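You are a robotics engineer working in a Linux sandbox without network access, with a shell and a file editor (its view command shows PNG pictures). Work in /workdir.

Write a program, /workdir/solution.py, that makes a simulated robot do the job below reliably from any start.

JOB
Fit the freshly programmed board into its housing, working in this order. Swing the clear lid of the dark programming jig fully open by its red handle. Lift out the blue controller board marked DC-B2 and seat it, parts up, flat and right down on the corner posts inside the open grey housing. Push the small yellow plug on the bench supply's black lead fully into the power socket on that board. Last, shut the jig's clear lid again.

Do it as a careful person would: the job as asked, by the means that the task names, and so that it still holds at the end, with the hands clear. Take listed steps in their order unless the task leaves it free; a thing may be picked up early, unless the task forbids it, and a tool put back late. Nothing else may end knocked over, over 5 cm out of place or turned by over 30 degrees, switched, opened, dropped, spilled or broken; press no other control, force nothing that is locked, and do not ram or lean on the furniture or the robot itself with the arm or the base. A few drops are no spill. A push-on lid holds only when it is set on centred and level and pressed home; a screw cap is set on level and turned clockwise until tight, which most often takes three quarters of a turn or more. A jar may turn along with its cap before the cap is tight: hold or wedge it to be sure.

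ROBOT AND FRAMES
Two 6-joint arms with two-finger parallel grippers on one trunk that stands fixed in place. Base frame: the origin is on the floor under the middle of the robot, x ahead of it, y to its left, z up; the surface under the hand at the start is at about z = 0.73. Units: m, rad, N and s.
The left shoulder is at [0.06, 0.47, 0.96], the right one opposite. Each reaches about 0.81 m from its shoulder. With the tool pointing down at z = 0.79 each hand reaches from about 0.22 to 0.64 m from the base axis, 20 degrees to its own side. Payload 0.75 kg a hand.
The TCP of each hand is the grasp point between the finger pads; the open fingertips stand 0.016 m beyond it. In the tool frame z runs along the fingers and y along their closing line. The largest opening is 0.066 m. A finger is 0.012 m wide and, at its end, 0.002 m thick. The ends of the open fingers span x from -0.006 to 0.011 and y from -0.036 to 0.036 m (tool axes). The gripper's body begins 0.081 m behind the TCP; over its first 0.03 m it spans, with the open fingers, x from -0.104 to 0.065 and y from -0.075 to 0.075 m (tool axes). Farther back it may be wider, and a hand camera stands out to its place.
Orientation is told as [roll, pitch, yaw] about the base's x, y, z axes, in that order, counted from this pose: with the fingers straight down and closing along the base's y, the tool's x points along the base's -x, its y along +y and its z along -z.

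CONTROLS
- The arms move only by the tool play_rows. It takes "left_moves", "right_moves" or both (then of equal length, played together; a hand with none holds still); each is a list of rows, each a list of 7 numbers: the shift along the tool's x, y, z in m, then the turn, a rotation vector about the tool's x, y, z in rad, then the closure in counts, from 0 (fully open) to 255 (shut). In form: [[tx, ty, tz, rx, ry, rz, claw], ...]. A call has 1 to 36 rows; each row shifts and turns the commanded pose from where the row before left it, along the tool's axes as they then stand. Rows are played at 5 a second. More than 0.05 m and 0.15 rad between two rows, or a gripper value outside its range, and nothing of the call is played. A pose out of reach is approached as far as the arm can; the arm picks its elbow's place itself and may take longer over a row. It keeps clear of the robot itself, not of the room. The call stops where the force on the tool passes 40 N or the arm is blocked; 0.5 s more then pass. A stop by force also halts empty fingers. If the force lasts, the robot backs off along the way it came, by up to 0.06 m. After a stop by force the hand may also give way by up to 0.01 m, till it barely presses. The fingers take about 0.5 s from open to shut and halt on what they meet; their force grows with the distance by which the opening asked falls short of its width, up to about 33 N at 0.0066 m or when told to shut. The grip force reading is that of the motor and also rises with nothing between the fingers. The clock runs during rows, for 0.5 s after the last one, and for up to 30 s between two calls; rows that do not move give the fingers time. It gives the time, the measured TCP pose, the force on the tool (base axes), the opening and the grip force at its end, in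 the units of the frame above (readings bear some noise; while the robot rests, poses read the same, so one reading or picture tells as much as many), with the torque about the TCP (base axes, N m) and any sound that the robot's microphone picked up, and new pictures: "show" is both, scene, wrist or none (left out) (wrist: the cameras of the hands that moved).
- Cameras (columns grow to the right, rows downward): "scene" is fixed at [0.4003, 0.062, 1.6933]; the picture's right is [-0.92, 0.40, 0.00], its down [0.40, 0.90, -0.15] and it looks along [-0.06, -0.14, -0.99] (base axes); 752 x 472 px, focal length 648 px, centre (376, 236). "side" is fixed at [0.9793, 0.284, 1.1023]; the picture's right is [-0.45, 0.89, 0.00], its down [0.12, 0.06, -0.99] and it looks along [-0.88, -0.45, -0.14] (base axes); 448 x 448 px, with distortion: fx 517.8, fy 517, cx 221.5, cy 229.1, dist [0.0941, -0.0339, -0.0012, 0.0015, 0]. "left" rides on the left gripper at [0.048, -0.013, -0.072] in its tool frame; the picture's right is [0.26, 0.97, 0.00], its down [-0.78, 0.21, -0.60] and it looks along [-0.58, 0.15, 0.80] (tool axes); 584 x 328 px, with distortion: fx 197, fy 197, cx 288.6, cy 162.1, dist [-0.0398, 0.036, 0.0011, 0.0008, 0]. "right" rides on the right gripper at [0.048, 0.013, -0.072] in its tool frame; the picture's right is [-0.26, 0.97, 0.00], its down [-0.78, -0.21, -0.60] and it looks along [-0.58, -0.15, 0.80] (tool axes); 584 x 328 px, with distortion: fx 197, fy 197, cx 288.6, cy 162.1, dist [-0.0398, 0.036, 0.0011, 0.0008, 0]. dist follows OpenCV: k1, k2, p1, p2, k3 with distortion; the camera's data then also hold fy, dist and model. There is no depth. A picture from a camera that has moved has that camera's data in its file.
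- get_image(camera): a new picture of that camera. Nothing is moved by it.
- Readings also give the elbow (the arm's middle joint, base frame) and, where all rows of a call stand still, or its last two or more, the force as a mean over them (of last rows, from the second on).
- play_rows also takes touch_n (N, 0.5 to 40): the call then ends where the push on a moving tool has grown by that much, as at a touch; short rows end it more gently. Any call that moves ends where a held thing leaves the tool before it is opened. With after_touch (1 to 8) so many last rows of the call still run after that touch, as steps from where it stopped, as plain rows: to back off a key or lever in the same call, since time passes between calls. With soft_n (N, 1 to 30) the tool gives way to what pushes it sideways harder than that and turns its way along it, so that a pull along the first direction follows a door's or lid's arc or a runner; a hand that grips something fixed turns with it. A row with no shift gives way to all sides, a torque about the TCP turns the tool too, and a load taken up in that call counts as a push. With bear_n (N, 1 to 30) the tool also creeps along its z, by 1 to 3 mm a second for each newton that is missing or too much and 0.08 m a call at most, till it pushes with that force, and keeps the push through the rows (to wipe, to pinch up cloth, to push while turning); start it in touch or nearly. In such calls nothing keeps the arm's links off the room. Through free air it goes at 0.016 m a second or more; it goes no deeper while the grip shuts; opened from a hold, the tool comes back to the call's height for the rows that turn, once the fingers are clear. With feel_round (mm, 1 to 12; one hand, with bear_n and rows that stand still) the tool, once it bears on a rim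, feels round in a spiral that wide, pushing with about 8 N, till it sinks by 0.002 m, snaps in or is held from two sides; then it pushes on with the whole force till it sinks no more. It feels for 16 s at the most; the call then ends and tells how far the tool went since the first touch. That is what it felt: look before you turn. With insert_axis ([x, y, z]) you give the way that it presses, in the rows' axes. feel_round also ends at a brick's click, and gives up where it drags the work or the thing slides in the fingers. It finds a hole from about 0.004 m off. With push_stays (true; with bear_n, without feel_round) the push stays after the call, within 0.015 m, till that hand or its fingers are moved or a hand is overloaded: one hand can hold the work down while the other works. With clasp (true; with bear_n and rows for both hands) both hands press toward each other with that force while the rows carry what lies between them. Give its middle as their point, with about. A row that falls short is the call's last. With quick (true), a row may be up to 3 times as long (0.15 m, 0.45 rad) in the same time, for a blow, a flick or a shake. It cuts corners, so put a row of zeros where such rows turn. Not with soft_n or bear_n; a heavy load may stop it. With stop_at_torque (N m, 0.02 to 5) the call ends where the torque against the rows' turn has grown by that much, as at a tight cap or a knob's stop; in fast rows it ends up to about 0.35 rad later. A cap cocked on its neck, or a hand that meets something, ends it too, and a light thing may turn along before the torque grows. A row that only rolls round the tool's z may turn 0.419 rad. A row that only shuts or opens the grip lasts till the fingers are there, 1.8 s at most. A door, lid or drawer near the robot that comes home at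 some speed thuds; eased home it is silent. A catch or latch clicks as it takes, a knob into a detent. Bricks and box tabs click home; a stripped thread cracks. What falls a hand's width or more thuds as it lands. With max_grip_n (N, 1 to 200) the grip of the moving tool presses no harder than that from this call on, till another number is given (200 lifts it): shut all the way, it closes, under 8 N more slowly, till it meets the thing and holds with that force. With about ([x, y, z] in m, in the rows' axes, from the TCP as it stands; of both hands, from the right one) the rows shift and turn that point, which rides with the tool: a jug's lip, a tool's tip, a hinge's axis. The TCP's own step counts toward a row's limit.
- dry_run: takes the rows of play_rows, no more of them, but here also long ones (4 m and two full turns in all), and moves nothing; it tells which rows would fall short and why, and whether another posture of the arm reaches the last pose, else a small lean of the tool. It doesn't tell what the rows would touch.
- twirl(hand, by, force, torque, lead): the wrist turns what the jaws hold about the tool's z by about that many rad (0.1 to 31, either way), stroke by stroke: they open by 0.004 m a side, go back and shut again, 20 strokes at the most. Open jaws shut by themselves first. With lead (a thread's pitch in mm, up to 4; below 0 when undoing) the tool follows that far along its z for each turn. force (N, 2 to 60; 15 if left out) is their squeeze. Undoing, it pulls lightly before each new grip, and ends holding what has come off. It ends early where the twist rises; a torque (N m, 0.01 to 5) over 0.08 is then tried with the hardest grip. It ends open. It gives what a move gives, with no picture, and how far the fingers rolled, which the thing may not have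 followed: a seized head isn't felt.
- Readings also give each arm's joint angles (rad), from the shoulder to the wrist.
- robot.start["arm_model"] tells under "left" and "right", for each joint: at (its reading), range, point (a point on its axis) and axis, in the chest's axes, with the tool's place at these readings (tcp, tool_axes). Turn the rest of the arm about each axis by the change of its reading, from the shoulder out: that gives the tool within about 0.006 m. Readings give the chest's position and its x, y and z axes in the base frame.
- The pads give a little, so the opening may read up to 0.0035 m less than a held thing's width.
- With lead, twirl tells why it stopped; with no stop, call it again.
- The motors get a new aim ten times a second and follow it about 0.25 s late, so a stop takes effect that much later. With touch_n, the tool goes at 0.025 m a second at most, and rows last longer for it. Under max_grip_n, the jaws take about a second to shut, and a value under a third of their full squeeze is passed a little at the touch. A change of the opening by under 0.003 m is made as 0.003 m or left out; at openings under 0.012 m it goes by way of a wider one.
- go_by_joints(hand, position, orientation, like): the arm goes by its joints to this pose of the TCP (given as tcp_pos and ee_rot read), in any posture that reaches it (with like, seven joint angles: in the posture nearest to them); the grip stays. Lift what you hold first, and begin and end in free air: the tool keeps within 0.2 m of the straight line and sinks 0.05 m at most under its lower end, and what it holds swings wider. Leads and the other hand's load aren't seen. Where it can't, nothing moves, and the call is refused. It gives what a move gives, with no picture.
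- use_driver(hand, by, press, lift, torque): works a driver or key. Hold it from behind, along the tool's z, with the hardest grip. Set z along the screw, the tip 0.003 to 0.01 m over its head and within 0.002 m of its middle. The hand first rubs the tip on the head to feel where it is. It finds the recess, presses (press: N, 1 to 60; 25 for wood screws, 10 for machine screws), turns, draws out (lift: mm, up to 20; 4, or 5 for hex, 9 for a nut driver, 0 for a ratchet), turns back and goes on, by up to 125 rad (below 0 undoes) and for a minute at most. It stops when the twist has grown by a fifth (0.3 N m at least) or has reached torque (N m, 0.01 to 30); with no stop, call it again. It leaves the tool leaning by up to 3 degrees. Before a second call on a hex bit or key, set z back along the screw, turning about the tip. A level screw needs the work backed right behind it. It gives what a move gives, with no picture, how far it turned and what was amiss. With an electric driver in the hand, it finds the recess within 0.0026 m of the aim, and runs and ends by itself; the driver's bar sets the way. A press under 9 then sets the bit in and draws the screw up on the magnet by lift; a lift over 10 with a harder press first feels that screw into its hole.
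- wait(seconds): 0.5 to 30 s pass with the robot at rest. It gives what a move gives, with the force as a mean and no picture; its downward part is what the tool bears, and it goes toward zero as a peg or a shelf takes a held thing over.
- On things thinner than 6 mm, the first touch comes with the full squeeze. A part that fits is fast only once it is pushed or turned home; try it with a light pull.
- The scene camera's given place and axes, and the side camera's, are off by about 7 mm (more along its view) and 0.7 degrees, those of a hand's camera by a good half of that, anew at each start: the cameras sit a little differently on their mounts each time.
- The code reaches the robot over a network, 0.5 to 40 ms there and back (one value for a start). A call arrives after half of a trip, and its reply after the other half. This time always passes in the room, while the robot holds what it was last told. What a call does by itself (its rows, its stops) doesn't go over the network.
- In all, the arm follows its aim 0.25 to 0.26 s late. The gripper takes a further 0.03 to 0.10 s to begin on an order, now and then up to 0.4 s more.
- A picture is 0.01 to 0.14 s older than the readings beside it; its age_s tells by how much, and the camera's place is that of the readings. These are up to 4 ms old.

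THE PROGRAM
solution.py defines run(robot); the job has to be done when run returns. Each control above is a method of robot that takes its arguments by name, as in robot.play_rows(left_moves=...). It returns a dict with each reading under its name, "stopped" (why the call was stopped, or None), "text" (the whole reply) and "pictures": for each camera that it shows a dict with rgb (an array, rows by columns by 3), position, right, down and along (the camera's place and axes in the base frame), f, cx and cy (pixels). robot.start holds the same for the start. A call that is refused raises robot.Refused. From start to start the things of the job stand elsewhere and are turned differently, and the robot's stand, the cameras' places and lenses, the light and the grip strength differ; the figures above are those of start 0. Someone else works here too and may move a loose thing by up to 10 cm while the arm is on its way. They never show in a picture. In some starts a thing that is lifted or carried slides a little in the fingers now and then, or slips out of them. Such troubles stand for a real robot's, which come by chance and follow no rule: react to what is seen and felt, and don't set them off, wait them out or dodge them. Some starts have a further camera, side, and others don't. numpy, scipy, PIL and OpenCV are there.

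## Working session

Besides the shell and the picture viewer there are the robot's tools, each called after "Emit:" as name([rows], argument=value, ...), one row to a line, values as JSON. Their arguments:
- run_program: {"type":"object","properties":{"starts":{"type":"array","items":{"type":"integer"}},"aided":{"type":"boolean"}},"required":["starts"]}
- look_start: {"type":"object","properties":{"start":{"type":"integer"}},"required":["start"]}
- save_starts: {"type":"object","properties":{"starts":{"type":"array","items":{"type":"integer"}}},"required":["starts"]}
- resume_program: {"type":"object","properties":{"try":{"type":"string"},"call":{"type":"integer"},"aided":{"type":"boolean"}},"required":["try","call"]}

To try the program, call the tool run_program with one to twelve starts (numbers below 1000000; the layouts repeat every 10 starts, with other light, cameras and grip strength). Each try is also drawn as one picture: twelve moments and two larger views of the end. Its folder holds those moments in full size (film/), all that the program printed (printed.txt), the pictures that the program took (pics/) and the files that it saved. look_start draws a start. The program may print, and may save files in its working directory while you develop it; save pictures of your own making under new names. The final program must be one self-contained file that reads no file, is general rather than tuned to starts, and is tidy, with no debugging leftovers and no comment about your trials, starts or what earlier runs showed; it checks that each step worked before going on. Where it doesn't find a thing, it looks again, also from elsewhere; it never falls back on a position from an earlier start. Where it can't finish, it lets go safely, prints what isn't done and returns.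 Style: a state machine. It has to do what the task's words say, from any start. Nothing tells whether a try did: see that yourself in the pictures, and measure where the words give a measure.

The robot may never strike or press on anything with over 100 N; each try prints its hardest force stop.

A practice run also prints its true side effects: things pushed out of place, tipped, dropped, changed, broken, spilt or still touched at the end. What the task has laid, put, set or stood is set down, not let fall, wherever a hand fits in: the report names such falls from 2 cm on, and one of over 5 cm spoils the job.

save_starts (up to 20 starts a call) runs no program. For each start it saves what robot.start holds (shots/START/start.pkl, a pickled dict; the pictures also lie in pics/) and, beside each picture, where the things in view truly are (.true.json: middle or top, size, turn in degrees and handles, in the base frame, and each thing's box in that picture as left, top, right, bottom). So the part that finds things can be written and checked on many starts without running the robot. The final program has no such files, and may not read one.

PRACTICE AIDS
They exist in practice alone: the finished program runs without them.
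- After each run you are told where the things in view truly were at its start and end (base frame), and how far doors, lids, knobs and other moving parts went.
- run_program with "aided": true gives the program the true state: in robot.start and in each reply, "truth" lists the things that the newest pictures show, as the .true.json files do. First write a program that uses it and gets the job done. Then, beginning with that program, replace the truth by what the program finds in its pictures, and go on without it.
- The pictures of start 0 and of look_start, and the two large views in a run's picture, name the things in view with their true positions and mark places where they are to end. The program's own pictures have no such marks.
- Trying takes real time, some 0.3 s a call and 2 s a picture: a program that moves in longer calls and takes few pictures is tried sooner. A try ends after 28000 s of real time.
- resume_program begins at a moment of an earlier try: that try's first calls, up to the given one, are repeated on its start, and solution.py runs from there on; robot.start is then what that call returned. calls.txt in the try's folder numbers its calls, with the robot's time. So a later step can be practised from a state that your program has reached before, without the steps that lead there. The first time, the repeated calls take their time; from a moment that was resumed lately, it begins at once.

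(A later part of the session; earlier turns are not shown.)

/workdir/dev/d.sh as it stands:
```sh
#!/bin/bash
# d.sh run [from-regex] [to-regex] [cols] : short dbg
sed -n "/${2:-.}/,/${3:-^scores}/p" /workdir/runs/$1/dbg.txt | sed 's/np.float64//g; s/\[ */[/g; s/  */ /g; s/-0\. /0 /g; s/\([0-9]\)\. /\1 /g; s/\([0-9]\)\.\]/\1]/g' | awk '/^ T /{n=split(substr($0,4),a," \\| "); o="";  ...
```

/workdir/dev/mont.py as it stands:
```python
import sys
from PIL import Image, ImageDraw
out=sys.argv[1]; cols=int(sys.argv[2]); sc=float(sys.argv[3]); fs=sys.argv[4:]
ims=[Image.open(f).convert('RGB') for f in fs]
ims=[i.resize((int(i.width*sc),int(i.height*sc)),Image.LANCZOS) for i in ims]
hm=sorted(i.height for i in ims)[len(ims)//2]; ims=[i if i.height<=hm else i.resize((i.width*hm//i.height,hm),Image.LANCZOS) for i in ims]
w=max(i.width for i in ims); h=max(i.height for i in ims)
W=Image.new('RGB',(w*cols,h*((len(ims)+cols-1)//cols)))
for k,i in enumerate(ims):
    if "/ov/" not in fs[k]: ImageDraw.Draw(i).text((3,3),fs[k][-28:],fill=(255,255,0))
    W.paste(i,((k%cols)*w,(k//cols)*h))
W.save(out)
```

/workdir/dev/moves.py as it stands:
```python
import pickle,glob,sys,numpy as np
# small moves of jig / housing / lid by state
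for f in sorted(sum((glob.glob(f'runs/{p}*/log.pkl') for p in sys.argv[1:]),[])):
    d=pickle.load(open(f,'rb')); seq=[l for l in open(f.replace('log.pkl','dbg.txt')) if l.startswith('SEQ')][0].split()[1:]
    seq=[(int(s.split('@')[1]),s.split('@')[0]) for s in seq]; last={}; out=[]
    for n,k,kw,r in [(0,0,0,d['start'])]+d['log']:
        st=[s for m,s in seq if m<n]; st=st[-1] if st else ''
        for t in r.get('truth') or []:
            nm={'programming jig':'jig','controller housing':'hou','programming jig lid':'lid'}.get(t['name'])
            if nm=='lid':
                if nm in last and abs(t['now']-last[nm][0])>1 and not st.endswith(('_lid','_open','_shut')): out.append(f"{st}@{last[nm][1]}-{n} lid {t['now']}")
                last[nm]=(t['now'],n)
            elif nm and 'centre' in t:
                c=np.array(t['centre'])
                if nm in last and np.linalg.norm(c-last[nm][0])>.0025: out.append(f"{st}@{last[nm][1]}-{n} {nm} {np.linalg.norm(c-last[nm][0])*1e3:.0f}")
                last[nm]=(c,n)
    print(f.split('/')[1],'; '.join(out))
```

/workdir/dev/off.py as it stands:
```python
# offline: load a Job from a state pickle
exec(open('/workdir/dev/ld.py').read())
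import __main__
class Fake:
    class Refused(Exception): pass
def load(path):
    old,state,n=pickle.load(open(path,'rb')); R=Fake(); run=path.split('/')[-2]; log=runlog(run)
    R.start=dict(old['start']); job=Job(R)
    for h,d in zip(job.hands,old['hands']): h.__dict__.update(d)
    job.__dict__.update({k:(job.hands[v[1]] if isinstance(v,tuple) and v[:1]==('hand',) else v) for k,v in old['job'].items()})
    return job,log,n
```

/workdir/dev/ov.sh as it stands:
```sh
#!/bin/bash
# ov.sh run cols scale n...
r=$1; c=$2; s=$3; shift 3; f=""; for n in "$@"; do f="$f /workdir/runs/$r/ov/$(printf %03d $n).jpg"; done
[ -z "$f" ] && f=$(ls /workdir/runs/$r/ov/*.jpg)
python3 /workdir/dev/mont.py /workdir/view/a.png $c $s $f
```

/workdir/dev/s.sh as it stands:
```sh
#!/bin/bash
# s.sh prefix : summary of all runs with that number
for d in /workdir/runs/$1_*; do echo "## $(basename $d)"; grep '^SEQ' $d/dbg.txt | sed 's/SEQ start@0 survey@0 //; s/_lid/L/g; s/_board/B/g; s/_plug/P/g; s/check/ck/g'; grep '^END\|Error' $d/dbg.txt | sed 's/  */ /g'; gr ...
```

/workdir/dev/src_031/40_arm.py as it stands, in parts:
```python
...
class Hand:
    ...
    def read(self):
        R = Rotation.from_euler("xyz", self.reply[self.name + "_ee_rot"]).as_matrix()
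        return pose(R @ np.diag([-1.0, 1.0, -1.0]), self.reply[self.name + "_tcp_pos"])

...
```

Emit:
run_program(starts=[101,102,103,104,105,107,108,109], aided=true)

```text
start 101: the program ran to its end; ended at 306 s after 154 calls; force stops 0; side effects: none; picture: runs/034_start101/film.png
truly, at the start (base frame, m): programming jig lid middle [0.522, 0.072, 0.843], turned to -0.0 degrees (shut 0.0, open 95.0); controller board middle [0.52, 0.074, 0.823], turned -135.0 degrees; controller housing top [0.41, -0.085, 0.741], turned -135.0 degrees; supply lead plug middle [0.443, -0.199, 0.748], turned 125.0 degrees; programming jig power button middle [0.403, 0.074, 0.758], slid to -0.0 (shut 0.0, open 0.002); firmware dial middle [0.431, 0.114, 0.76], turned to 0.0 degrees (shut 0.0, open 90.0); controller housing middle [0.41, -0.085, 0.746], turned -135.0 degrees; housing cover middle [0.156, -0.226, 0.734], turned -135.0 degrees; jig test key middle [0.485, 0.157, 0.75], slid to -0.0 (shut 0.0, open 0.002); programming jig middle [0.527, 0.067, 0.788], turned -135.0 degrees; jig program key middle [0.512, 0.183, 0.75], slid to -0.0 (shut 0.0, open 0.002); memory chip middle [0.4, -0.279, 0.734], turned -138.0 degrees; memory chip middle [0.368, -0.31, 0.734], turned -135.0 degrees; memory chip middle [0.337, -0.342, 0.734], turned -132.0 degrees
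truly, at the end (base frame, m): programming jig lid middle [0.522, 0.072, 0.843], turned to -0.0 degrees (shut 0.0, open 95.0); controller board middle [0.411, -0.084, 0.747], turned -136.0 degrees; controller housing top [0.41, -0.085, 0.741], turned -135.0 degrees; supply lead plug middle [0.434, -0.065, 0.772], turned 81.0 degrees; memory chip middle [0.337, -0.342, 0.734], turned -132.0 degrees; lithium cell middle [0.254, -0.428, 0.739], turned -133.0 degrees; lithium cell middle [0.218, -0.393, 0.739], turned -131.0 degrees; memory chip middle [0.368, -0.31, 0.734], turned -135.0 degrees; lithium cell middle [0.286, -0.46, 0.739], turned -135.0 degrees; memory chip middle [0.4, -0.279, 0.734], turned -138.0 degrees; chip erase key middle [0.483, -0.443, 0.762], slid to -0.0 (shut 0.0, open 0.002); charger start key middle [0.393, -0.533, 0.76], slid to -0.0 (shut 0.0, open 0.002); terminal screwdriver middle [0.444, -0.346, 0.738], turned -140.0 degrees; chip write key middle [0.508, -0.418, 0.762], slid to -0.0 (shut 0.0, open 0.002); charger storage key middle [0.358, -0.569, 0.76], slid to -0.0 (shut 0.0, open 0.002); chip socket lever middle [0.546, -0.512, 0.814], turned to 85.0 degrees (shut 0.0, open 85.0)
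truly, parts that move: programming jig lid turns from 0 (shut) to 95 (open) degrees: -0 at the start, -0 to 95 on the way, -0 at the end; programming jig power button slides from 0 (shut) to 2 (open) mm: -0 at the start, -0 to -0 on the way, -0 at the end; firmware dial turns from 0 (shut) to 90 (open) degrees: 0 at the start, 0 to 0 on the way, 0 at the end; jig test key slides from 0 (shut) to 2 (open) mm: -0 at the start, -0 to -0 on the way, -0 at the end; jig program key slides from 0 (shut) to 2 (open) mm: -0 at the start, -0 to -0 on the way, -0 at the end; chip erase key slides from 0 (shut) to 2 (open) mm: -0 at the start, -0 to -0 on the way, -0 at the end; charger start key slides from 0 (shut) to 2 (open) mm: -0 at the start, -0 to -0 on the way, -0 at the end; chip write key slides from 0 (shut) to 2 (open) mm: -0 at the start, -0 to -0 on the way, -0 at the end

start 102: the program ran to its end; ended at 326 s after 159 calls; force stops 0; side effects: none; picture: runs/034_start102/film.png
truly, at the start (base frame, m): programming jig lid middle [0.522, 0.072, 0.843], turned to -0.0 degrees (shut 0.0, open 95.0); controller board middle [0.52, 0.074, 0.823], turned -135.0 degrees; controller housing top [0.41, -0.085, 0.741], turned -135.0 degrees; supply lead plug middle [0.542, -0.17, 0.748], turned -1.0 degrees; controller housing middle [0.41, -0.085, 0.746], turned -135.0 degrees; housing cover middle [0.156, -0.226, 0.734], turned -135.0 degrees; programming jig power button middle [0.403, 0.074, 0.758], slid to -0.0 (shut 0.0, open 0.002); firmware dial middle [0.431, 0.114, 0.76], turned to 0.0 degrees (shut 0.0, open 90.0); memory chip middle [0.4, -0.279, 0.734], turned -138.0 degrees; memory chip middle [0.368, -0.31, 0.734],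 turned -135.0 degrees; memory chip middle [0.337, -0.342, 0.734], turned -132.0 degrees; programming jig middle [0.527, 0.067, 0.788], turned -135.0 degrees
truly, at the end (base frame, m): programming jig lid middle [0.523, 0.072, 0.843], turned to -0.0 degrees (shut 0.0, open 95.0); controller board middle [0.412, -0.084, 0.747], turned -134.0 degrees; controller housing top [0.41, -0.085, 0.741], turned -135.0 degrees; supply lead plug middle [0.434, -0.064, 0.772], turned -20.0 degrees; memory chip middle [0.337, -0.342, 0.734], turned -132.0 degrees; lithium cell middle [0.254, -0.428, 0.739], turned -133.0 degrees; lithium cell middle [0.286, -0.46, 0.739], turned -135.0 degrees; lithium cell middle [0.219, -0.393, 0.739], turned -131.0 degrees; memory chip middle [0.368, -0.31, 0.734], turned -135.0 degrees; charger start key middle [0.393, -0.533, 0.76], slid to -0.0 (shut 0.0, open 0.002); memory chip middle [0.4, -0.279, 0.734], turned -138.0 degrees; chip erase key middle [0.483, -0.443, 0.762], slid to -0.0 (shut 0.0, open 0.002); chip write key middle [0.508, -0.418, 0.762], slid to -0.0 (shut 0.0, open 0.002); charger storage key middle [0.358, -0.568, 0.76], slid to -0.0 (shut 0.0, open 0.002); terminal screwdriver middle [0.444, -0.345, 0.738], turned -140.0 degrees; chip socket lever middle [0.546, -0.512, 0.814], turned to 85.0 degrees (shut 0.0, open 85.0)
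truly, parts that move: programming jig lid turns from 0 (shut) to 95 (open) degrees: -0 at the start, -0 to 95 on the way, -0 at the end; programming jig power button slides from 0 (shut) to 2 (open) mm: -0 at the start, -0 to -0 on the way, -0 at the end; firmware dial turns from 0 (shut) to 90 (open) degrees: 0 at the start, 0 to 0 on the way, 0 at the end; chip erase key slides from 0 (shut) to 2 (open) mm: -0 at the start, -0 to -0 on the way, -0 at the end; charger start key slides from 0 (shut) to 2 (open) mm: -0 at the start, -0 to -0 on the way, -0 at the end; chip write key slides from 0 (shut) to 2 (open) mm: -0 at the start, -0 to -0 on the way, -0 at the end; charger storage key slides from 0 (shut) to 2 (open) mm: -0 at the start, -0 to -0 on the way, -0 at the end; jig test key slides from 0 (shut) to 2 (open) mm: -0 at the start, -0 to -0 on the way, -0 at the end

start 103: the program ran to its end; ended at 324 s after 160 calls; force stops 0; side effects: none; picture: runs/034_start103/film.png
truly, at the start (base frame, m): programming jig lid middle [0.452, 0.001, 0.843], turned to -0.0 degrees (shut 0.0, open 95.0); controller board middle [0.449, 0.004, 0.823], turned -135.0 degrees; controller housing top [0.339, -0.156, 0.741], turned -135.0 degrees; supply lead plug middle [0.44, -0.271, 0.748], turned -122.0 degrees; firmware dial middle [0.36, 0.043, 0.76], turned to 0.0 degrees (shut 0.0, open 90.0); programming jig power button middle [0.332, 0.003, 0.758], slid to -0.0 (shut 0.0, open 0.002); controller housing middle [0.339, -0.156, 0.746], turned -135.0 degrees; jig test key middle [0.415, 0.086, 0.75], slid to -0.0 (shut 0.0, open 0.002); jig program key middle [0.442, 0.113, 0.75], slid to -0.0 (shut 0.0, open 0.002); programming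 jig middle [0.456, -0.004, 0.788], turned -135.0 degrees; memory chip middle [0.33, -0.349, 0.734], turned -138.0 degrees; programming jig plug middle [0.523, -0.198, 0.751], turned -135.0 degrees; programming jig cord middle [0.501, -0.129, 0.746]; memory chip middle [0.298, -0.381, 0.734], turned -135.0 degrees; terminal screwdriver middle [0.373, -0.416, 0.738], turned -140.0 degrees; memory chip middle [0.266, -0.413, 0.734], turned -132.0 degrees
truly, at the end (base frame, m): programming jig lid middle [0.451, 0.002, 0.843], turned to -0.0 degrees (shut 0.0, open 95.0); controller board middle [0.342, -0.153, 0.747], turned -135.0 degrees; controller housing top [0.341, -0.154, 0.741], turned -135.0 degrees; supply lead plug middle [0.365, -0.133, 0.772], turned -175.0 degrees; memory chip middle [0.33, -0.349, 0.734], turned -138.0 degrees; memory chip middle [0.298, -0.381, 0.734], turned -135.0 degrees; memory chip middle [0.266, -0.413, 0.734], turned -132.0 degrees; terminal screwdriver middle [0.373, -0.416, 0.738], turned -140.0 degrees; chip write key middle [0.438, -0.489, 0.762], slid to -0.0 (shut 0.0, open 0.002); chip erase key middle [0.412, -0.514, 0.762], slid to -0.0 (shut 0.0, open 0.002); chip socket lever middle [0.475, -0.583, 0.814], turned to 85.0 degrees (shut 0.0, open 85.0); lithium cell middle [0.183, -0.499, 0.739], turned -133.0 degrees; lithium cell middle [0.148, -0.464, 0.739], turned -131.0 degrees; lithium cell middle [0.215, -0.531, 0.739], turned -135.0 degrees; chip socket jaw middle [0.467, -0.552, 0.77], slid to 0.0034 (shut 0.0, open 0.003); controller housing middle [0.341, -0.154, 0.746], turned -135.0 degrees
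truly, parts that move: programming jig lid turns from 0 (shut) to 95 (open) degrees: -0 at the start, -0 to 95 on the way, -0 at the end; firmware dial turns from 0 (shut) to 90 (open) degrees: 0 at the start, 0 to 0 on the way, 0 at the end; programming jig power button slides from 0 (shut) to 2 (open) mm: -0 at the start, -0 to -0 on the way, -0 at the end; jig test key slides from 0 (shut) to 2 (open) mm: -0 at the start, -0 to -0 on the way, -0 at the end; jig program key slides from 0 (shut) to 2 (open) mm: -0 at the start, -0 to -0 on the way, -0 at the end; chip write key slides from 0 (shut) to 2 (open) mm: -0 at the start, -0 to -0 on the way, -0 at the end; chip erase key slides from 0 (shut) to 2 (open) mm: -0 at the start, -0 to -0 on the way, -0 at the end; chip socket lever turns from 0 (shut) to 85 (open) degrees: 85 at the start, 85 to 85 on the way, 85 at the end

start 104: the program ran to its end; ended at 411 s after 212 calls; force stops 0; side effects: none; picture: runs/034_start104/film.png
truly, at the start (base frame, m): programming jig lid middle [0.487, 0.036, 0.843], turned to -0.0 degrees (shut 0.0, open 95.0); controller board middle [0.484, 0.039, 0.823], turned -135.0 degrees; controller housing top [0.375, -0.12, 0.741], turned -135.0 degrees; supply lead plug middle [0.434, -0.291, 0.748], turned -3.0 degrees; programming jig power button middle [0.367, 0.039, 0.758], slid to -0.0 (shut 0.0, open 0.002); firmware dial middle [0.395, 0.078, 0.76], turned to 0.0 degrees (shut 0.0, open 90.0); jig test key middle [0.45, 0.121, 0.75], slid to -0.0 (shut 0.0, open 0.002); programming jig middle [0.491, 0.032, 0.788], turned -135.0 degrees; controller housing middle [0.375, -0.12, 0.746], turned -135.0 degrees; jig program key middle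 [0.477, 0.148, 0.75], slid to -0.0 (shut 0.0, open 0.002); memory chip middle [0.365, -0.314, 0.734], turned -138.0 degrees; memory chip middle [0.333, -0.346, 0.734], turned -135.0 degrees; memory chip middle [0.301, -0.378, 0.734], turned -132.0 degrees; housing cover middle [0.12, -0.262, 0.734], turned -135.0 degrees; programming jig plug middle [0.558, -0.163, 0.751], turned -135.0 degrees; terminal screwdriver middle [0.409, -0.381, 0.738], turned -140.0 degrees
truly, at the end (base frame, m): programming jig lid middle [0.487, 0.038, 0.843], turned to -0.0 degrees (shut 0.0, open 95.0); controller board middle [0.377, -0.115, 0.747], turned -135.0 degrees; controller housing top [0.376, -0.117, 0.741], turned -135.0 degrees; supply lead plug middle [0.399, -0.096, 0.772], turned -31.0 degrees; memory chip middle [0.301, -0.378, 0.734], turned -132.0 degrees; memory chip middle [0.333, -0.346, 0.734], turned -135.0 degrees; memory chip middle [0.365, -0.314, 0.734], turned -138.0 degrees; terminal screwdriver middle [0.409, -0.381, 0.738], turned -140.0 degrees; lithium cell middle [0.219, -0.464, 0.739], turned -133.0 degrees; lithium cell middle [0.183, -0.428, 0.739], turned -131.0 degrees; chip erase key middle [0.448, -0.479, 0.762], slid to -0.0 (shut 0.0, open 0.002); lithium cell middle [0.251, -0.496, 0.739], turned -135.0 degrees; chip write key middle [0.473, -0.453, 0.762], slid to -0.0 (shut 0.0, open 0.002); charger start key middle [0.358, -0.568, 0.76], slid to -0.0 (shut 0.0, open 0.002); chip socket lever middle [0.51, -0.547, 0.814], turned to 85.0 degrees (shut 0.0, open 85.0); housing cover middle [0.12, -0.262, 0.734], turned -135.0 degrees
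truly, parts that move: programming jig lid turns from 0 (shut) to 95 (open) degrees: -0 at the start, -0 to 95 on the way, -0 at the end; programming jig power button slides from 0 (shut) to 2 (open) mm: -0 at the start, -0 to -0 on the way, -0 at the end; firmware dial turns from 0 (shut) to 90 (open) degrees: 0 at the start, 0 to 0 on the way, 0 at the end; jig test key slides from 0 (shut) to 2 (open) mm: -0 at the start, -0 to -0 on the way, -0 at the end; jig program key slides from 0 (shut) to 2 (open) mm: -0 at the start, -0 to -0 on the way, -0 at the end; chip erase key slides from 0 (shut) to 2 (open) mm: -0 at the start, -0 to -0 on the way, -0 at the end; chip write key slides from 0 (shut) to 2 (open) mm: -0 at the start, -0 to -0 on the way, -0 at the end; chip socket lever turns from 0 (shut) to 85 (open) degrees: 85 at the start, 85 to 85 on the way, 85 at the end

start 105: the program ran to its end; ended at 548 s after 290 calls; force stops 4, the hardest at 49 N; side effects: none; picture: runs/034_start105/film.png
truly, at the start (base frame, m): programming jig lid middle [0.522, 0.072, 0.843], turned to -0.0 degrees (shut 0.0, open 95.0); controller board middle [0.52, 0.074, 0.823], turned -135.0 degrees; controller housing top [0.41, -0.085, 0.741], turned -135.0 degrees; supply lead plug middle [0.624, -0.174, 0.748], turned 128.0 degrees; programming jig power button middle [0.403, 0.074, 0.758], slid to -0.0 (shut 0.0, open 0.002); firmware dial middle [0.431, 0.114, 0.76], turned to 0.0 degrees (shut 0.0, open 90.0); controller housing middle [0.41, -0.085, 0.746], turned -135.0 degrees; housing cover middle [0.156, -0.226, 0.734], turned -135.0 degrees; jig test key middle [0.485, 0.157, 0.75], slid to -0.0 (shut 0.0, open 0.002);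 programming jig middle [0.527, 0.067, 0.788], turned -135.0 degrees; jig program key middle [0.512, 0.184, 0.75], slid to -0.0 (shut 0.0, open 0.002); memory chip middle [0.4, -0.279, 0.734], turned -138.0 degrees; memory chip middle [0.368, -0.31, 0.734], turned -135.0 degrees; memory chip middle [0.337, -0.342, 0.734], turned -132.0 degrees
truly, at the end (base frame, m): programming jig lid middle [0.581, 0.013, 0.918], turned to 95.0 degrees (shut 0.0, open 95.0); controller board middle [0.403, -0.095, 0.747], turned -141.0 degrees; controller housing top [0.404, -0.094, 0.741], turned -141.0 degrees; supply lead plug middle [0.613, -0.178, 0.748], turned 86.0 degrees; memory chip middle [0.337, -0.342, 0.734], turned -132.0 degrees; lithium cell middle [0.254, -0.428, 0.739], turned -133.0 degrees; lithium cell middle [0.286, -0.46, 0.739], turned -135.0 degrees; memory chip middle [0.368, -0.31, 0.734], turned -135.0 degrees; lithium cell middle [0.219, -0.393, 0.739], turned -131.0 degrees; charger start key middle [0.393, -0.533, 0.76], slid to -0.0 (shut 0.0, open 0.002); chip erase key middle [0.483, -0.443, 0.762], slid to -0.0 (shut 0.0, open 0.002); memory chip middle [0.4, -0.279, 0.734], turned -138.0 degrees; chip write key middle [0.508, -0.418, 0.762], slid to -0.0 (shut 0.0, open 0.002); chip socket lever middle [0.546, -0.512, 0.814], turned to 85.0 degrees (shut 0.0, open 85.0); charger storage key middle [0.358, -0.568, 0.76], slid to -0.0 (shut 0.0, open 0.002); terminal screwdriver middle [0.444, -0.345, 0.738], turned -140.0 degrees
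truly, parts that move: programming jig lid turns from 0 (shut) to 95 (open) degrees: -0 at the start, -0 to 95 on the way, 95 at the end; programming jig power button slides from 0 (shut) to 2 (open) mm: -0 at the start, -0 to -0 on the way, -0 at the end; firmware dial turns from 0 (shut) to 90 (open) degrees: 0 at the start, 0 to 0 on the way, 0 at the end; jig test key slides from 0 (shut) to 2 (open) mm: -0 at the start, -0 to -0 on the way, -0 at the end; jig program key slides from 0 (shut) to 2 (open) mm: -0 at the start, -0 to -0 on the way, -0 at the end; chip erase key slides from 0 (shut) to 2 (open) mm: -0 at the start, -0 to -0 on the way, -0 at the end; charger start key slides from 0 (shut) to 2 (open) mm: -0 at the start, -0 to -0 on the way, -0 at the end; chip write key slides from 0 (shut) to 2 (open) mm: -0 at the start, -0 to -0 on the way, -0 at the end
Not done: plug the supply lead in; shut the jig's lid

start 107: the program ran to its end; ended at 350 s after 172 calls; force stops 1, the hardest at 40 N; side effects: none; picture: runs/034_start107/film.png
truly, at the start (base frame, m): programming jig lid middle [0.522, 0.072, 0.843], turned to -0.0 degrees (shut 0.0, open 95.0); controller board middle [0.52, 0.074, 0.823], turned -135.0 degrees; controller housing top [0.41, -0.085, 0.741], turned -135.0 degrees; supply lead plug middle [0.548, -0.312, 0.748], turned -66.0 degrees; controller housing middle [0.41, -0.085, 0.746], turned -135.0 degrees; memory chip middle [0.4, -0.279, 0.734], turned -138.0 degrees; memory chip middle [0.368, -0.31, 0.734], turned -135.0 degrees; housing cover middle [0.156, -0.226, 0.734], turned -135.0 degrees; memory chip middle [0.337, -0.342, 0.734], turned -132.0 degrees; terminal screwdriver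 middle [0.444, -0.346, 0.738], turned -140.0 degrees; lithium cell middle [0.218, -0.393, 0.739], turned -131.0 degrees; programming jig plug middle [0.594, -0.127, 0.751], turned -135.0 degrees; lithium cell middle [0.254, -0.428, 0.739], turned -133.0 degrees; programming jig cord middle [0.572, -0.058, 0.746]; programming jig middle [0.527, 0.067, 0.788], turned -135.0 degrees; firmware dial middle [0.431, 0.114, 0.76], turned to 0.0 degrees (shut 0.0, open 90.0)
truly, at the end (base frame, m): programming jig lid middle [0.522, 0.074, 0.843], turned to -0.0 degrees (shut 0.0, open 95.0); controller board middle [0.411, -0.081, 0.747], turned -136.0 degrees; controller housing top [0.41, -0.083, 0.741], turned -136.0 degrees; supply lead plug middle [0.434, -0.062, 0.772], turned -104.0 degrees; memory chip middle [0.337, -0.342, 0.734], turned -132.0 degrees; lithium cell middle [0.254, -0.428, 0.739], turned -133.0 degrees; memory chip middle [0.368, -0.31, 0.734], turned -135.0 degrees; lithium cell middle [0.218, -0.393, 0.739], turned -131.0 degrees; lithium cell middle [0.286, -0.46, 0.739], turned -135.0 degrees; memory chip middle [0.4, -0.279, 0.734], turned -138.0 degrees; chip erase key middle [0.483, -0.443, 0.762], slid to -0.0 (shut 0.0, open 0.002); charger start key middle [0.393, -0.533, 0.76], slid to -0.0 (shut 0.0, open 0.002); terminal screwdriver middle [0.444, -0.346, 0.738], turned -140.0 degrees; chip write key middle [0.508, -0.418, 0.762], slid to -0.0 (shut 0.0, open 0.002); charger storage key middle [0.358, -0.569, 0.76], slid to -0.0 (shut 0.0, open 0.002); chip socket lever middle [0.546, -0.512, 0.814], turned to 85.0 degrees (shut 0.0, open 85.0)
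truly, parts that move: programming jig lid turns from 0 (shut) to 95 (open) degrees: -0 at the start, -0 to 95 on the way, -0 at the end; firmware dial turns from 0 (shut) to 90 (open) degrees: 0 at the start, 0 to 0 on the way, 0 at the end; jig test key slides from 0 (shut) to 2 (open) mm: -0 at the start, -0 to -0 on the way, -0 at the end; jig program key slides from 0 (shut) to 2 (open) mm: -0 at the start, -0 to -0 on the way, -0 at the end; chip erase key slides from 0 (shut) to 2 (open) mm: -0 at the start, -0 to -0 on the way, -0 at the end; charger start key slides from 0 (shut) to 2 (open) mm: -0 at the start, -0 to -0 on the way, -0 at the end; chip write key slides from 0 (shut) to 2 (open) mm: -0 at the start, -0 to -0 on the way, -0 at the end; charger storage key slides from 0 (shut) to 2 (open) mm: -0 at the start, -0 to -0 on the way, -0 at the end

start 108: the program ran to its end; ended at 328 s after 160 calls; force stops 0; side effects: none; picture: runs/034_start108/film.png
truly, at the start (base frame, m): programming jig lid middle [0.487, 0.036, 0.843], turned to -0.0 degrees (shut 0.0, open 95.0); controller board middle [0.484, 0.039, 0.823], turned -135.0 degrees; controller housing top [0.375, -0.12, 0.741], turned -135.0 degrees; supply lead plug middle [0.417, -0.246, 0.748], turned -105.0 degrees; programming jig power button middle [0.367, 0.038, 0.758], slid to -0.0 (shut 0.0, open 0.002); firmware dial middle [0.396, 0.078, 0.76], turned to 0.0 degrees (shut 0.0, open 90.0); controller housing middle [0.375, -0.12, 0.746], turned -135.0 degrees; jig test key middle [0.45, 0.121, 0.75], slid to -0.0 (shut 0.0, open 0.002); programming jig middle [0.491, 0.032, 0.788], turned -135.0 degrees; housing cover middle [0.12, -0.262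, 0.734], turned -135.0 degrees; memory chip middle [0.365, -0.314, 0.734], turned -138.0 degrees; programming jig cord middle [0.536, -0.094, 0.745]; memory chip middle [0.333, -0.346, 0.734], turned -135.0 degrees; programming jig plug middle [0.558, -0.163, 0.751], turned -135.0 degrees; memory chip middle [0.301, -0.378, 0.734], turned -132.0 degrees
truly, at the end (base frame, m): programming jig lid middle [0.487, 0.037, 0.843], turned to -0.0 degrees (shut 0.0, open 95.0); controller board middle [0.377, -0.119, 0.747], turned -135.0 degrees; controller housing top [0.376, -0.12, 0.741], turned -135.0 degrees; supply lead plug middle [0.4, -0.099, 0.772], turned -92.0 degrees; memory chip middle [0.301, -0.378, 0.734], turned -132.0 degrees; memory chip middle [0.333, -0.346, 0.734], turned -135.0 degrees; memory chip middle [0.365, -0.314, 0.734], turned -138.0 degrees; lithium cell middle [0.218, -0.464, 0.739], turned -133.0 degrees; lithium cell middle [0.183, -0.428, 0.739], turned -131.0 degrees; lithium cell middle [0.25, -0.496, 0.739], turned -135.0 degrees; terminal screwdriver middle [0.409, -0.381, 0.738], turned -140.0 degrees; chip erase key middle [0.448, -0.479, 0.762], slid to -0.0 (shut 0.0, open 0.002); chip write key middle [0.473, -0.453, 0.762], slid to -0.0 (shut 0.0, open 0.002); charger start key middle [0.358, -0.569, 0.76], slid to -0.0 (shut 0.0, open 0.002); housing cover middle [0.12, -0.262, 0.734], turned -135.0 degrees; charger storage key middle [0.322, -0.604, 0.76], slid to -0.0 (shut 0.0, open 0.002)
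truly, parts that move: programming jig lid turns from 0 (shut) to 95 (open) degrees: -0 at the start, -0 to 95 on the way, -0 at the end; programming jig power button slides from 0 (shut) to 2 (open) mm: -0 at the start, -0 to -0 on the way, -0 at the end; firmware dial turns from 0 (shut) to 90 (open) degrees: 0 at the start, 0 to 0 on the way, 0 at the end; jig test key slides from 0 (shut) to 2 (open) mm: -0 at the start, -0 to -0 on the way, -0 at the end; chip erase key slides from 0 (shut) to 2 (open) mm: -0 at the start, -0 to -0 on the way, -0 at the end; chip write key slides from 0 (shut) to 2 (open) mm: -0 at the start, -0 to -0 on the way, -0 at the end; charger start key slides from 0 (shut) to 2 (open) mm: -0 at the start, -0 to -0 on the way, -0 at the end; charger storage key slides from 0 (shut) to 2 (open) mm: -0 at the start, -0 to -0 on the way, -0 at the end

start 109: the program ran to its end; ended at 381 s after 188 calls; force stops 0; side effects: none; picture: runs/034_start109/film.png
truly, at the start (base frame, m): programming jig lid middle [0.522, 0.072, 0.843], turned to -0.0 degrees (shut 0.0, open 95.0); controller board middle [0.52, 0.074, 0.823], turned -135.0 degrees; controller housing top [0.41, -0.085, 0.741], turned -135.0 degrees; supply lead plug middle [0.412, -0.236, 0.748], turned -61.0 degrees; controller housing middle [0.41, -0.085, 0.746], turned -135.0 degrees; programming jig power button middle [0.403, 0.074, 0.758], slid to -0.0 (shut 0.0, open 0.002); housing cover middle [0.156, -0.226, 0.734], turned -135.0 degrees; firmware dial middle [0.431, 0.114, 0.76], turned to 0.0 degrees (shut 0.0, open 90.0); memory chip middle [0.4, -0.279, 0.734], turned -138.0 degrees; memory chip middle [0.368, -0.31, 0.734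], turned -135.0 degrees; programming jig middle [0.527, 0.067, 0.788], turned -135.0 degrees; memory chip middle [0.337, -0.342, 0.734], turned -132.0 degrees
truly, at the end (base frame, m): programming jig lid middle [0.522, 0.074, 0.843], turned to -0.0 degrees (shut 0.0, open 95.0); controller board middle [0.414, -0.08, 0.747], turned -135.0 degrees; controller housing top [0.413, -0.081, 0.741], turned -135.0 degrees; supply lead plug middle [0.437, -0.06, 0.772], turned -82.0 degrees; memory chip middle [0.337, -0.342, 0.734], turned -132.0 degrees; lithium cell middle [0.254, -0.428, 0.739], turned -133.0 degrees; memory chip middle [0.368, -0.31, 0.734], turned -135.0 degrees; lithium cell middle [0.219, -0.393, 0.739], turned -131.0 degrees; lithium cell middle [0.286, -0.46, 0.739], turned -135.0 degrees; memory chip middle [0.4, -0.279, 0.734], turned -138.0 degrees; chip erase key middle [0.483, -0.443, 0.762], slid to -0.0 (shut 0.0, open 0.002); charger start key middle [0.393, -0.533, 0.76], slid to -0.0 (shut 0.0, open 0.002); terminal screwdriver middle [0.444, -0.345, 0.738], turned -140.0 degrees; chip write key middle [0.508, -0.418, 0.762], slid to -0.0 (shut 0.0, open 0.002); charger storage key middle [0.358, -0.568, 0.76], slid to -0.0 (shut 0.0, open 0.002); chip socket lever middle [0.546, -0.512, 0.814], turned to 85.0 degrees (shut 0.0, open 85.0)
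truly, parts that move: programming jig lid turns from 0 (shut) to 95 (open) degrees: -0 at the start, -0 to 95 on the way, -0 at the end; programming jig power button slides from 0 (shut) to 2 (open) mm: -0 at the start, -0 to -0 on the way, -0 at the end; firmware dial turns from 0 (shut) to 90 (open) degrees: 0 at the start, 0 to 0 on the way, 0 at the end; chip erase key slides from 0 (shut) to 2 (open) mm: -0 at the start, -0 to -0 on the way, -0 at the end; charger start key slides from 0 (shut) to 2 (open) mm: -0 at the start, -0 to -0 on the way, -0 at the end; chip write key slides from 0 (shut) to 2 (open) mm: -0 at the start, -0 to -0 on the way, -0 at the end; charger storage key slides from 0 (shut) to 2 (open) mm: -0 at the start, -0 to -0 on the way, -0 at the end; chip socket lever turns from 0 (shut) to 85 (open) degrees: 85 at the start, 85 to 85 on the way, 85 at the end
```

```bash
cd /workdir; dev/s.sh 034 | cut -c1-420; python3 dev/moves.py 034
```

```text
## 034_start101
openL@4 ck_open@40 takeB@46 seatB@59 ckB@77 findP@82 studyP@84 takeP@90 aimP@103 feel_socket@113 pushP@113 ckP@122 shutL@127 ck_shut@150 finish@153
END board [-1.4 0. 1. ] t 0 plug [-0.3 -0.3 25. ] t 0 done 4 619s
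118 'snap';147 'click';

## 034_start102
openL@4 ck_open@40 takeB@46 seatB@64 ckB@86 findP@91 studyP@93 takeP@99 aimP@112 feel_socket@122 pushP@122 ckP@127 shutL@132 ck_shut@155 finish@158
END board [-2.1 0.7 1. ] t 0 plug [-0.3 0.1 25. ] t 0 done 4 627s
123 'snap';152 'click';

## 034_start103
openL@4 ck_open@42 takeB@48 seatB@64 ckB@87 findP@92 studyP@94 takeP@100 aimP@111 feel_socket@119 pushP@119 ckP@128 shutL@133 ck_shut@156 finish@159
END board [-1.4 0. 1. ] t 0 plug [ 0.4 -0.1 25. ] t 0 done 4 697s
124 'snap';153 'click';

## 034_start104
openL@4 ck_open@42 takeB@48 seatB@62 ckB@84 takeB@89 seatB@103 ckB@122 findP@127 studyP@129 takeP@135 aimP@146 feel_socket@154 pushP@154 aimP@163 feel_socket@174 pushP@174 ckP@181 shutL@186 ck_shut@208 finish@211
END board [-2.1 -0.7 1. ] t 0 plug [-1. -0.1 25. ] t 0 done 4 789s
177 'snap';205 'click';

## 034_start105
openL@4 ck_open@41 takeB@47 seatB@64 ckB@89 findP@94 studyP@96 takeP@102 aimP@116 feel_socket@128 pushP@128 aimP@137 feel_socket@146 aimP@147 feel_socket@155 pushP@155 aimP@166 feel_socket@174 pushP@174 aimP@187 feel_socket@195 pushP@195 aimP@209 feel_socket@219 pushP@219 aimP@231 feel_socket@240 pushP@240 aimP@254 feel_socket@264 pushP@264 give_up@277 finish@287
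END board [1.4 0.1 1. ] t 0 plug [ 81. -194.7 1. ] t 21 done 2 1625s
186 (right hand): 40 N ;207 (right hand): 40 N ;229 (right hand): 49 N ;275 (right hand): 45 N ;

## 034_start107
openL@4 ck_open@42 takeB@48 seatB@66 ckB@90 findP@95 studyP@97 takeP@103 aimP@114 feel_socket@125 pushP@125 ckP@130 shutL@135 shutL@146 ck_shut@168 finish@171
END board [-2.1 -0.7 1. ] t 0 plug [-0.3 -0.3 25. ] t 0 done 4 678s
126 'snap';164 (right hand): 40 N ;

## 034_start108
openL@4 ck_open@44 takeB@50 seatB@64 ckB@88 findP@93 studyP@95 takeP@101 aimP@113 feel_socket@123 pushP@123 ckP@129 shutL@134 ck_shut@156 finish@159
END board [-1.4 0. 1. ] t 0 plug [ 0.4 -0.1 25. ] t 0 done 4 621s
125 'snap';153 'click';

## 034_start109
openL@4 ck_open@40 takeB@46 seatB@60 ckB@82 findP@87 studyP@89 takeP@95 aimP@107 feel_socket@120 pushP@120 aimP@129 feel_socket@140 aimP@141 feel_socket@152 pushP@152 ckP@157 shutL@162 ck_shut@184 finish@187
END board [-1.4 0. 1. ] t 0 plug [ 0.4 -0.1 25. ] t 0 done 4 797s
153 'snap';180 'click';

034_start101 
034_start102 
034_start103 
034_start104 
034_start105 
034_start107 
034_start108 
034_start109 aim_plug@151-152 hou 3
```

```bash
cd /workdir && dev/d.sh 034_start105 '== take_plug' '^END' 140 | grep -v agree | head -75
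```

```text
== take_plug 102 lid 95
 choice [(0.044), (78.95849044653917), (30.0), (0.0)] 0.76 1.6s
103 r grip ((0.044),) w43.9 0.1
104 r at [595.5 -207.8 818.7] miss [2.8 0.9 5.2] 1.0 w43.9 
105 r at [600.6 -206.2 827.1] miss [-2.3 -0.7 -3.2] 0.6 w43.9 
 T | brd 411,-84,747 y-135 t0 | hou 410,-85,746 y-135 t0 | lid 95.0 | plg 624,-174,748 y128 t0
107 r at [600.2 -183.7 796.2] miss [1.3 -0.3 1.7] 0.4 w43.9 
 T | jig 527,69,788 y-136 t0
109 r at [604.1 -174.4 777.7] miss [0.1 -0.8 0.3] 0.2 w43.9 
111 r at [605.6 -165.7 756.4] miss [0.6 -0.1 2.6] 0.2 w43.9 
112 r at [603.6 -167.4 755.9] miss [2.6 1.6 3.1] 0.6 w43.9 
113 r at [605.7 -165.8 759.1] miss [0.5 0 -0.1] 0.3 w43.9 
115 r grip (0,) w13.0 33.0
116 r at [604.5 -166 806.3] miss [1.3 0.3 6.9] 0.7 w13.0 
== aim_plug 116 lid 95
 choice [70] 4.60 0.4s
117 r at [417.1 -58.4 820 ] miss [-2.7 -1.4 -5.6] 0.7 w13.0 
118 r at [415.3 -58.3 817.8] miss [-0.9 -1.5 -3.4] 0.4 w13.0 
119 r at [414.4 -61.1 814.8] miss [0 1.3 -0.4] 0.2 w12.7 
 T | plg 432,-67,807 y112 t2
 plugerr [0.5 -1 -0.3] foot [-1.1 -1 35.3] tilt 4/2 held [0.2 -0.3 -0.3]
121 r at [413 -60.1 793.6] miss [1.2 0.6 1 ] 0.2 w13.2 
 T | plg 431,-65,786 y105 t2
 plugerr [1.7 -1.5 -0.4] foot [-0.8 0.3 14.1] tilt 2/2 held [1.3 -0.7 0 ]
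123 r at [413.4 -60.7 787 ] miss [0 0.1 0.4] 0.3 w13.4 
 T | plg 432,-65,779 y105 t1
 plugerr [1.2 -1.1 0.4] foot [0 0.1 7.9] tilt 1/1 held [1.3 -0.7 0 ]
125 r at [413.4 -61.3 784.9] miss [0 0.8 0.5] 0.3 w13.4 
126 r at [412.9 -60.8 784.7] miss [0.5 0.3 0.7] 0.2 w13.7 
127 r at [413.7 -60.5 785.5] miss [-0.3 0 -0.1] 0.3 w13.7 
128 r at [414 -59.6 778.3] miss [-0.6 -0.9 -3.9] 0.6 F[0 0 -0.5] read [-6.9 -5.6 8.6] w13.7 s0.472
== feel_socket 128 lid 95
== push_plug 128 lid 95
129 r at [413.7 -60.6 774.1] miss [0.3 1 3.2] 1.1 F[0.3 0.3 -4 ] read [-6.1 -4.1 8.5] w13.4 s0.472
130 r at [413.5 -60.9 773 ] miss [0.5 1.3 4.3] 1.2 F[0.5 1 -6 ] read [-8 -6.3 11 ] w12.5 s0.472
131 r at [413.6 -60.8 772.8] miss [0.4 1.2 4.5] 1.5 F[0.9 1.8 -8 ] read [-5.3 -6.8 13.7] w12.5 s0.473
132 r at [413.2 -60.2 772.6] miss [0.8 0.6 4.7] 1.4 F[1.3 2.5 -10 ] read [3.5 -0.3 16.8] w12.5 s0.472
133 r at [413.2 -60.2 772.6] miss [0.8 0.6 4.7] 1.9 F[1.8 3 -12 ] read [2.3 -0.3 18.8] w12.5 s0.472
134 r at [413.3 -60.1 772.5] miss [0.7 0.5 4.8] 2.0 F[2.3 3.4 -14 ] read [-1.2 -3.8 22.4] w12.5 s0.473
135 r at [413.1 -59.8 772.4] miss [0.9 0.2 4.9] 2.1 F[2.8 3.8 -16 ] read [-8.9 -9.1 25.2] w12.2 s0.473
137 r at [414.2 -59.3 790.9] miss [0.1 0.3 3.1] 0.4 w12.2 
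== aim_plug 137 lid 95
 choice [70] 0.04 0.0s
138 r at [414.7 -59.1 810.2] miss [0 0.8 1.9] 0.1 w12.2 
 T | brd 410,-85,747 y-136 t0 | hou 410,-84,746 y-135 t0 | plg 433,-64,810 y104 t1
 plugerr [-0.9 -1.1 -5.1] foot [0.9 -0.3 33.4] tilt 0/1 held [0 0 0]
140 r at [415.3 -57.2 793.3] miss [-0.6 -1.1 -1.3] 0.3 w12.2 
141 r at [414.2 -58.3 791.5] miss [0.5 0 0.5] 0.3 w12.2 
 T | plg 432,-64,791 y103 t1
 plugerr [-0.8 -0.9 -4.9] foot [-0.1 0.6 14.6] tilt 1/1 held [0 0 0]
143 r at [414.3 -58.9 784.8] miss [0.4 0.6 0.3] 0.4 w12.2 
 T | plg 432,-65,784 y103 t1
 plugerr [-1.1 -0.5 -4.7] foot [-1 0.1 7.8] tilt 0/1 held [0 0 0]
145 r at [414.5 -58 783.5] miss [0.2 -0.2 -0.4] 0.3 w12.2 
146 r at [415.3 -58.1 773.9] miss [-0.6 -0.1 -1.8] 0.1 F[0 0 -0.5] read [-10.7 -10.1 8 ] w12.2 s0.473
== feel_socket 146 lid 95
147 r at [416 -57.2 793.1] miss [-0.7 -0.9 0.8] 0.2 w12.2 
== aim_plug 147 lid 95
 choice [80] 0.30 0.0s
148 r at [416.4 -54 807.8] miss [-0.7 0.1 0.3] 0.1 w12.2 
 T | brd 410,-84,747 y-136 t0 | plg 435,-61,807 y112 t1
 plugerr [-6.3 0.1 -1.1] foot [-1.2 -2.2 34.4] tilt 0/1 held [0 0 0]
150 r at [416.9 -53.5 789 ] miss [-1.2 -0.4 -1 ] 0.3 w12.2 
 T | plg 435,-58,788 y112 t1
 plugerr [-5.3 -0.3 -1.2] foot [1.7 0.1 15.3] tilt 1/1 held [0 0 0]
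152 r at [415.9 -53.7 780.5] miss [-0.1 -0.3 0.5] 0.3 w12.2 
 T | plg 434,-59,781 y112 t1
 plugerr [-5.1 0.1 -1.8] foot [0.4 0.4 7.7] tilt 0/1 held [0 0 0]
154 r at [415.7 -54.1 779.1] miss [0 0.1 0 ] 0.1 w12.2 
155 r at [415.5 -54 772.3] miss [0.2 0 -4.2] 0.3 F[0 0 -0.5] read [-6.7 -7.4 10.7] w12.2 s0.483
== feel_socket 155 lid 95
== push_plug 155 lid 95
156 r at [414.8 -54.1 771.1] miss [0.7 0.1 0.2] 0.7 F[0.3 0.3 -4 ] read [-2.7 -2.5 10.5] w12.2 s0.483
157 r at [414.8 -54.5 770.8] miss [0.7 0.5 0.5] 1.0 F[0.7 0.5 -6 ] read [-0.2 2.6 13.5] w12.2 s0.483
158 r at [414.7 -54.5 770.7] miss [0.8 0.5 0.6] 1.6 F[1.2 0.9 -8 ] read [-5.8 -2 17.5] w12.2 s0.483
```

```bash
cd /workdir && grep '^scores' runs/034_start105/dbg.txt | sed 's/.* 98:/98:/' | cut -c1-600; cat > /tmp/a.py <<'E'
exec(open('/workdir/dev/off.py').read())
np.set_printoptions(precision=0,suppress=True,linewidth=200)
for f in ('034_start105/st_102_take_plug.pkl','030_start85/st_97_take_plug.pkl'):
    job,log,n=load('/workdir/runs/'+f)
    print((job.lead[10:36:2]*1e3).T)
E
python3 /tmp/a.py; dev/ov.sh 034_start105 2 1 114 124 144 175
```

```text
98:0.83 100:0.95 102:0.90 106:0.92 108:0.93 110:0.92 114:0.92 120:0.80/0.90 122:0.75/0.84 124:0.76/0.84 139:0.87/0.12 142:0.78/0.18 144:0.77/0.21 149:0.89/0.16 151:0.79/0.18 153:0.80/0.29 168:0.88/0.16 170:0.86/0.30 172:0.86/0.35 189:0.90/0.15 191:0.88/0.32 193:0.80/0.36 211:0.90/0.10 213:0.89/0.27 215:0.89/0.14 233:0.89/0.15 235:0.87/0.32 237:0.84/0.27 256:0.87/0.22 258:0.84/0.31 261:0.81/0.38
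[[-10. -13. -13. -14. -14. -14. -14. -13. -12. -11. -10.  -8.  -6.]
 [ 12.  15.  18.  19.  20.  19.  17.  14.  10.   6.   0.  -5. -10.]
 [ 33.  30.  24.  18.  13.   7.   1.  -4.  -9. -12. -14. -17. -19.]]
[[ -9. -11. -13. -14. -15. -15. -14. -13. -12. -11.  -9.  -6.  -4.]
 [ 12.  16.  18.  19.  19.  18.  16.  13.   8.   4.  -1.  -5. -10.]
 [ 32.  28.  23.  17.  11.   6.   0.  -5.  -9. -12. -16. -18. -21.]]Traceback (most recent call last):
  File "/workdir/dev/mont.py", line 4, in <module>
    ims=[Image.open(f).convert('RGB') for f in fs]
         ~~~~~~~~~~^^^
    fp = builtins.open(filename, "rb")
FileNotFoundError: [Errno 2] No such file or directory: '/workdir/runs/034_start105/ov/175.jpg'
```

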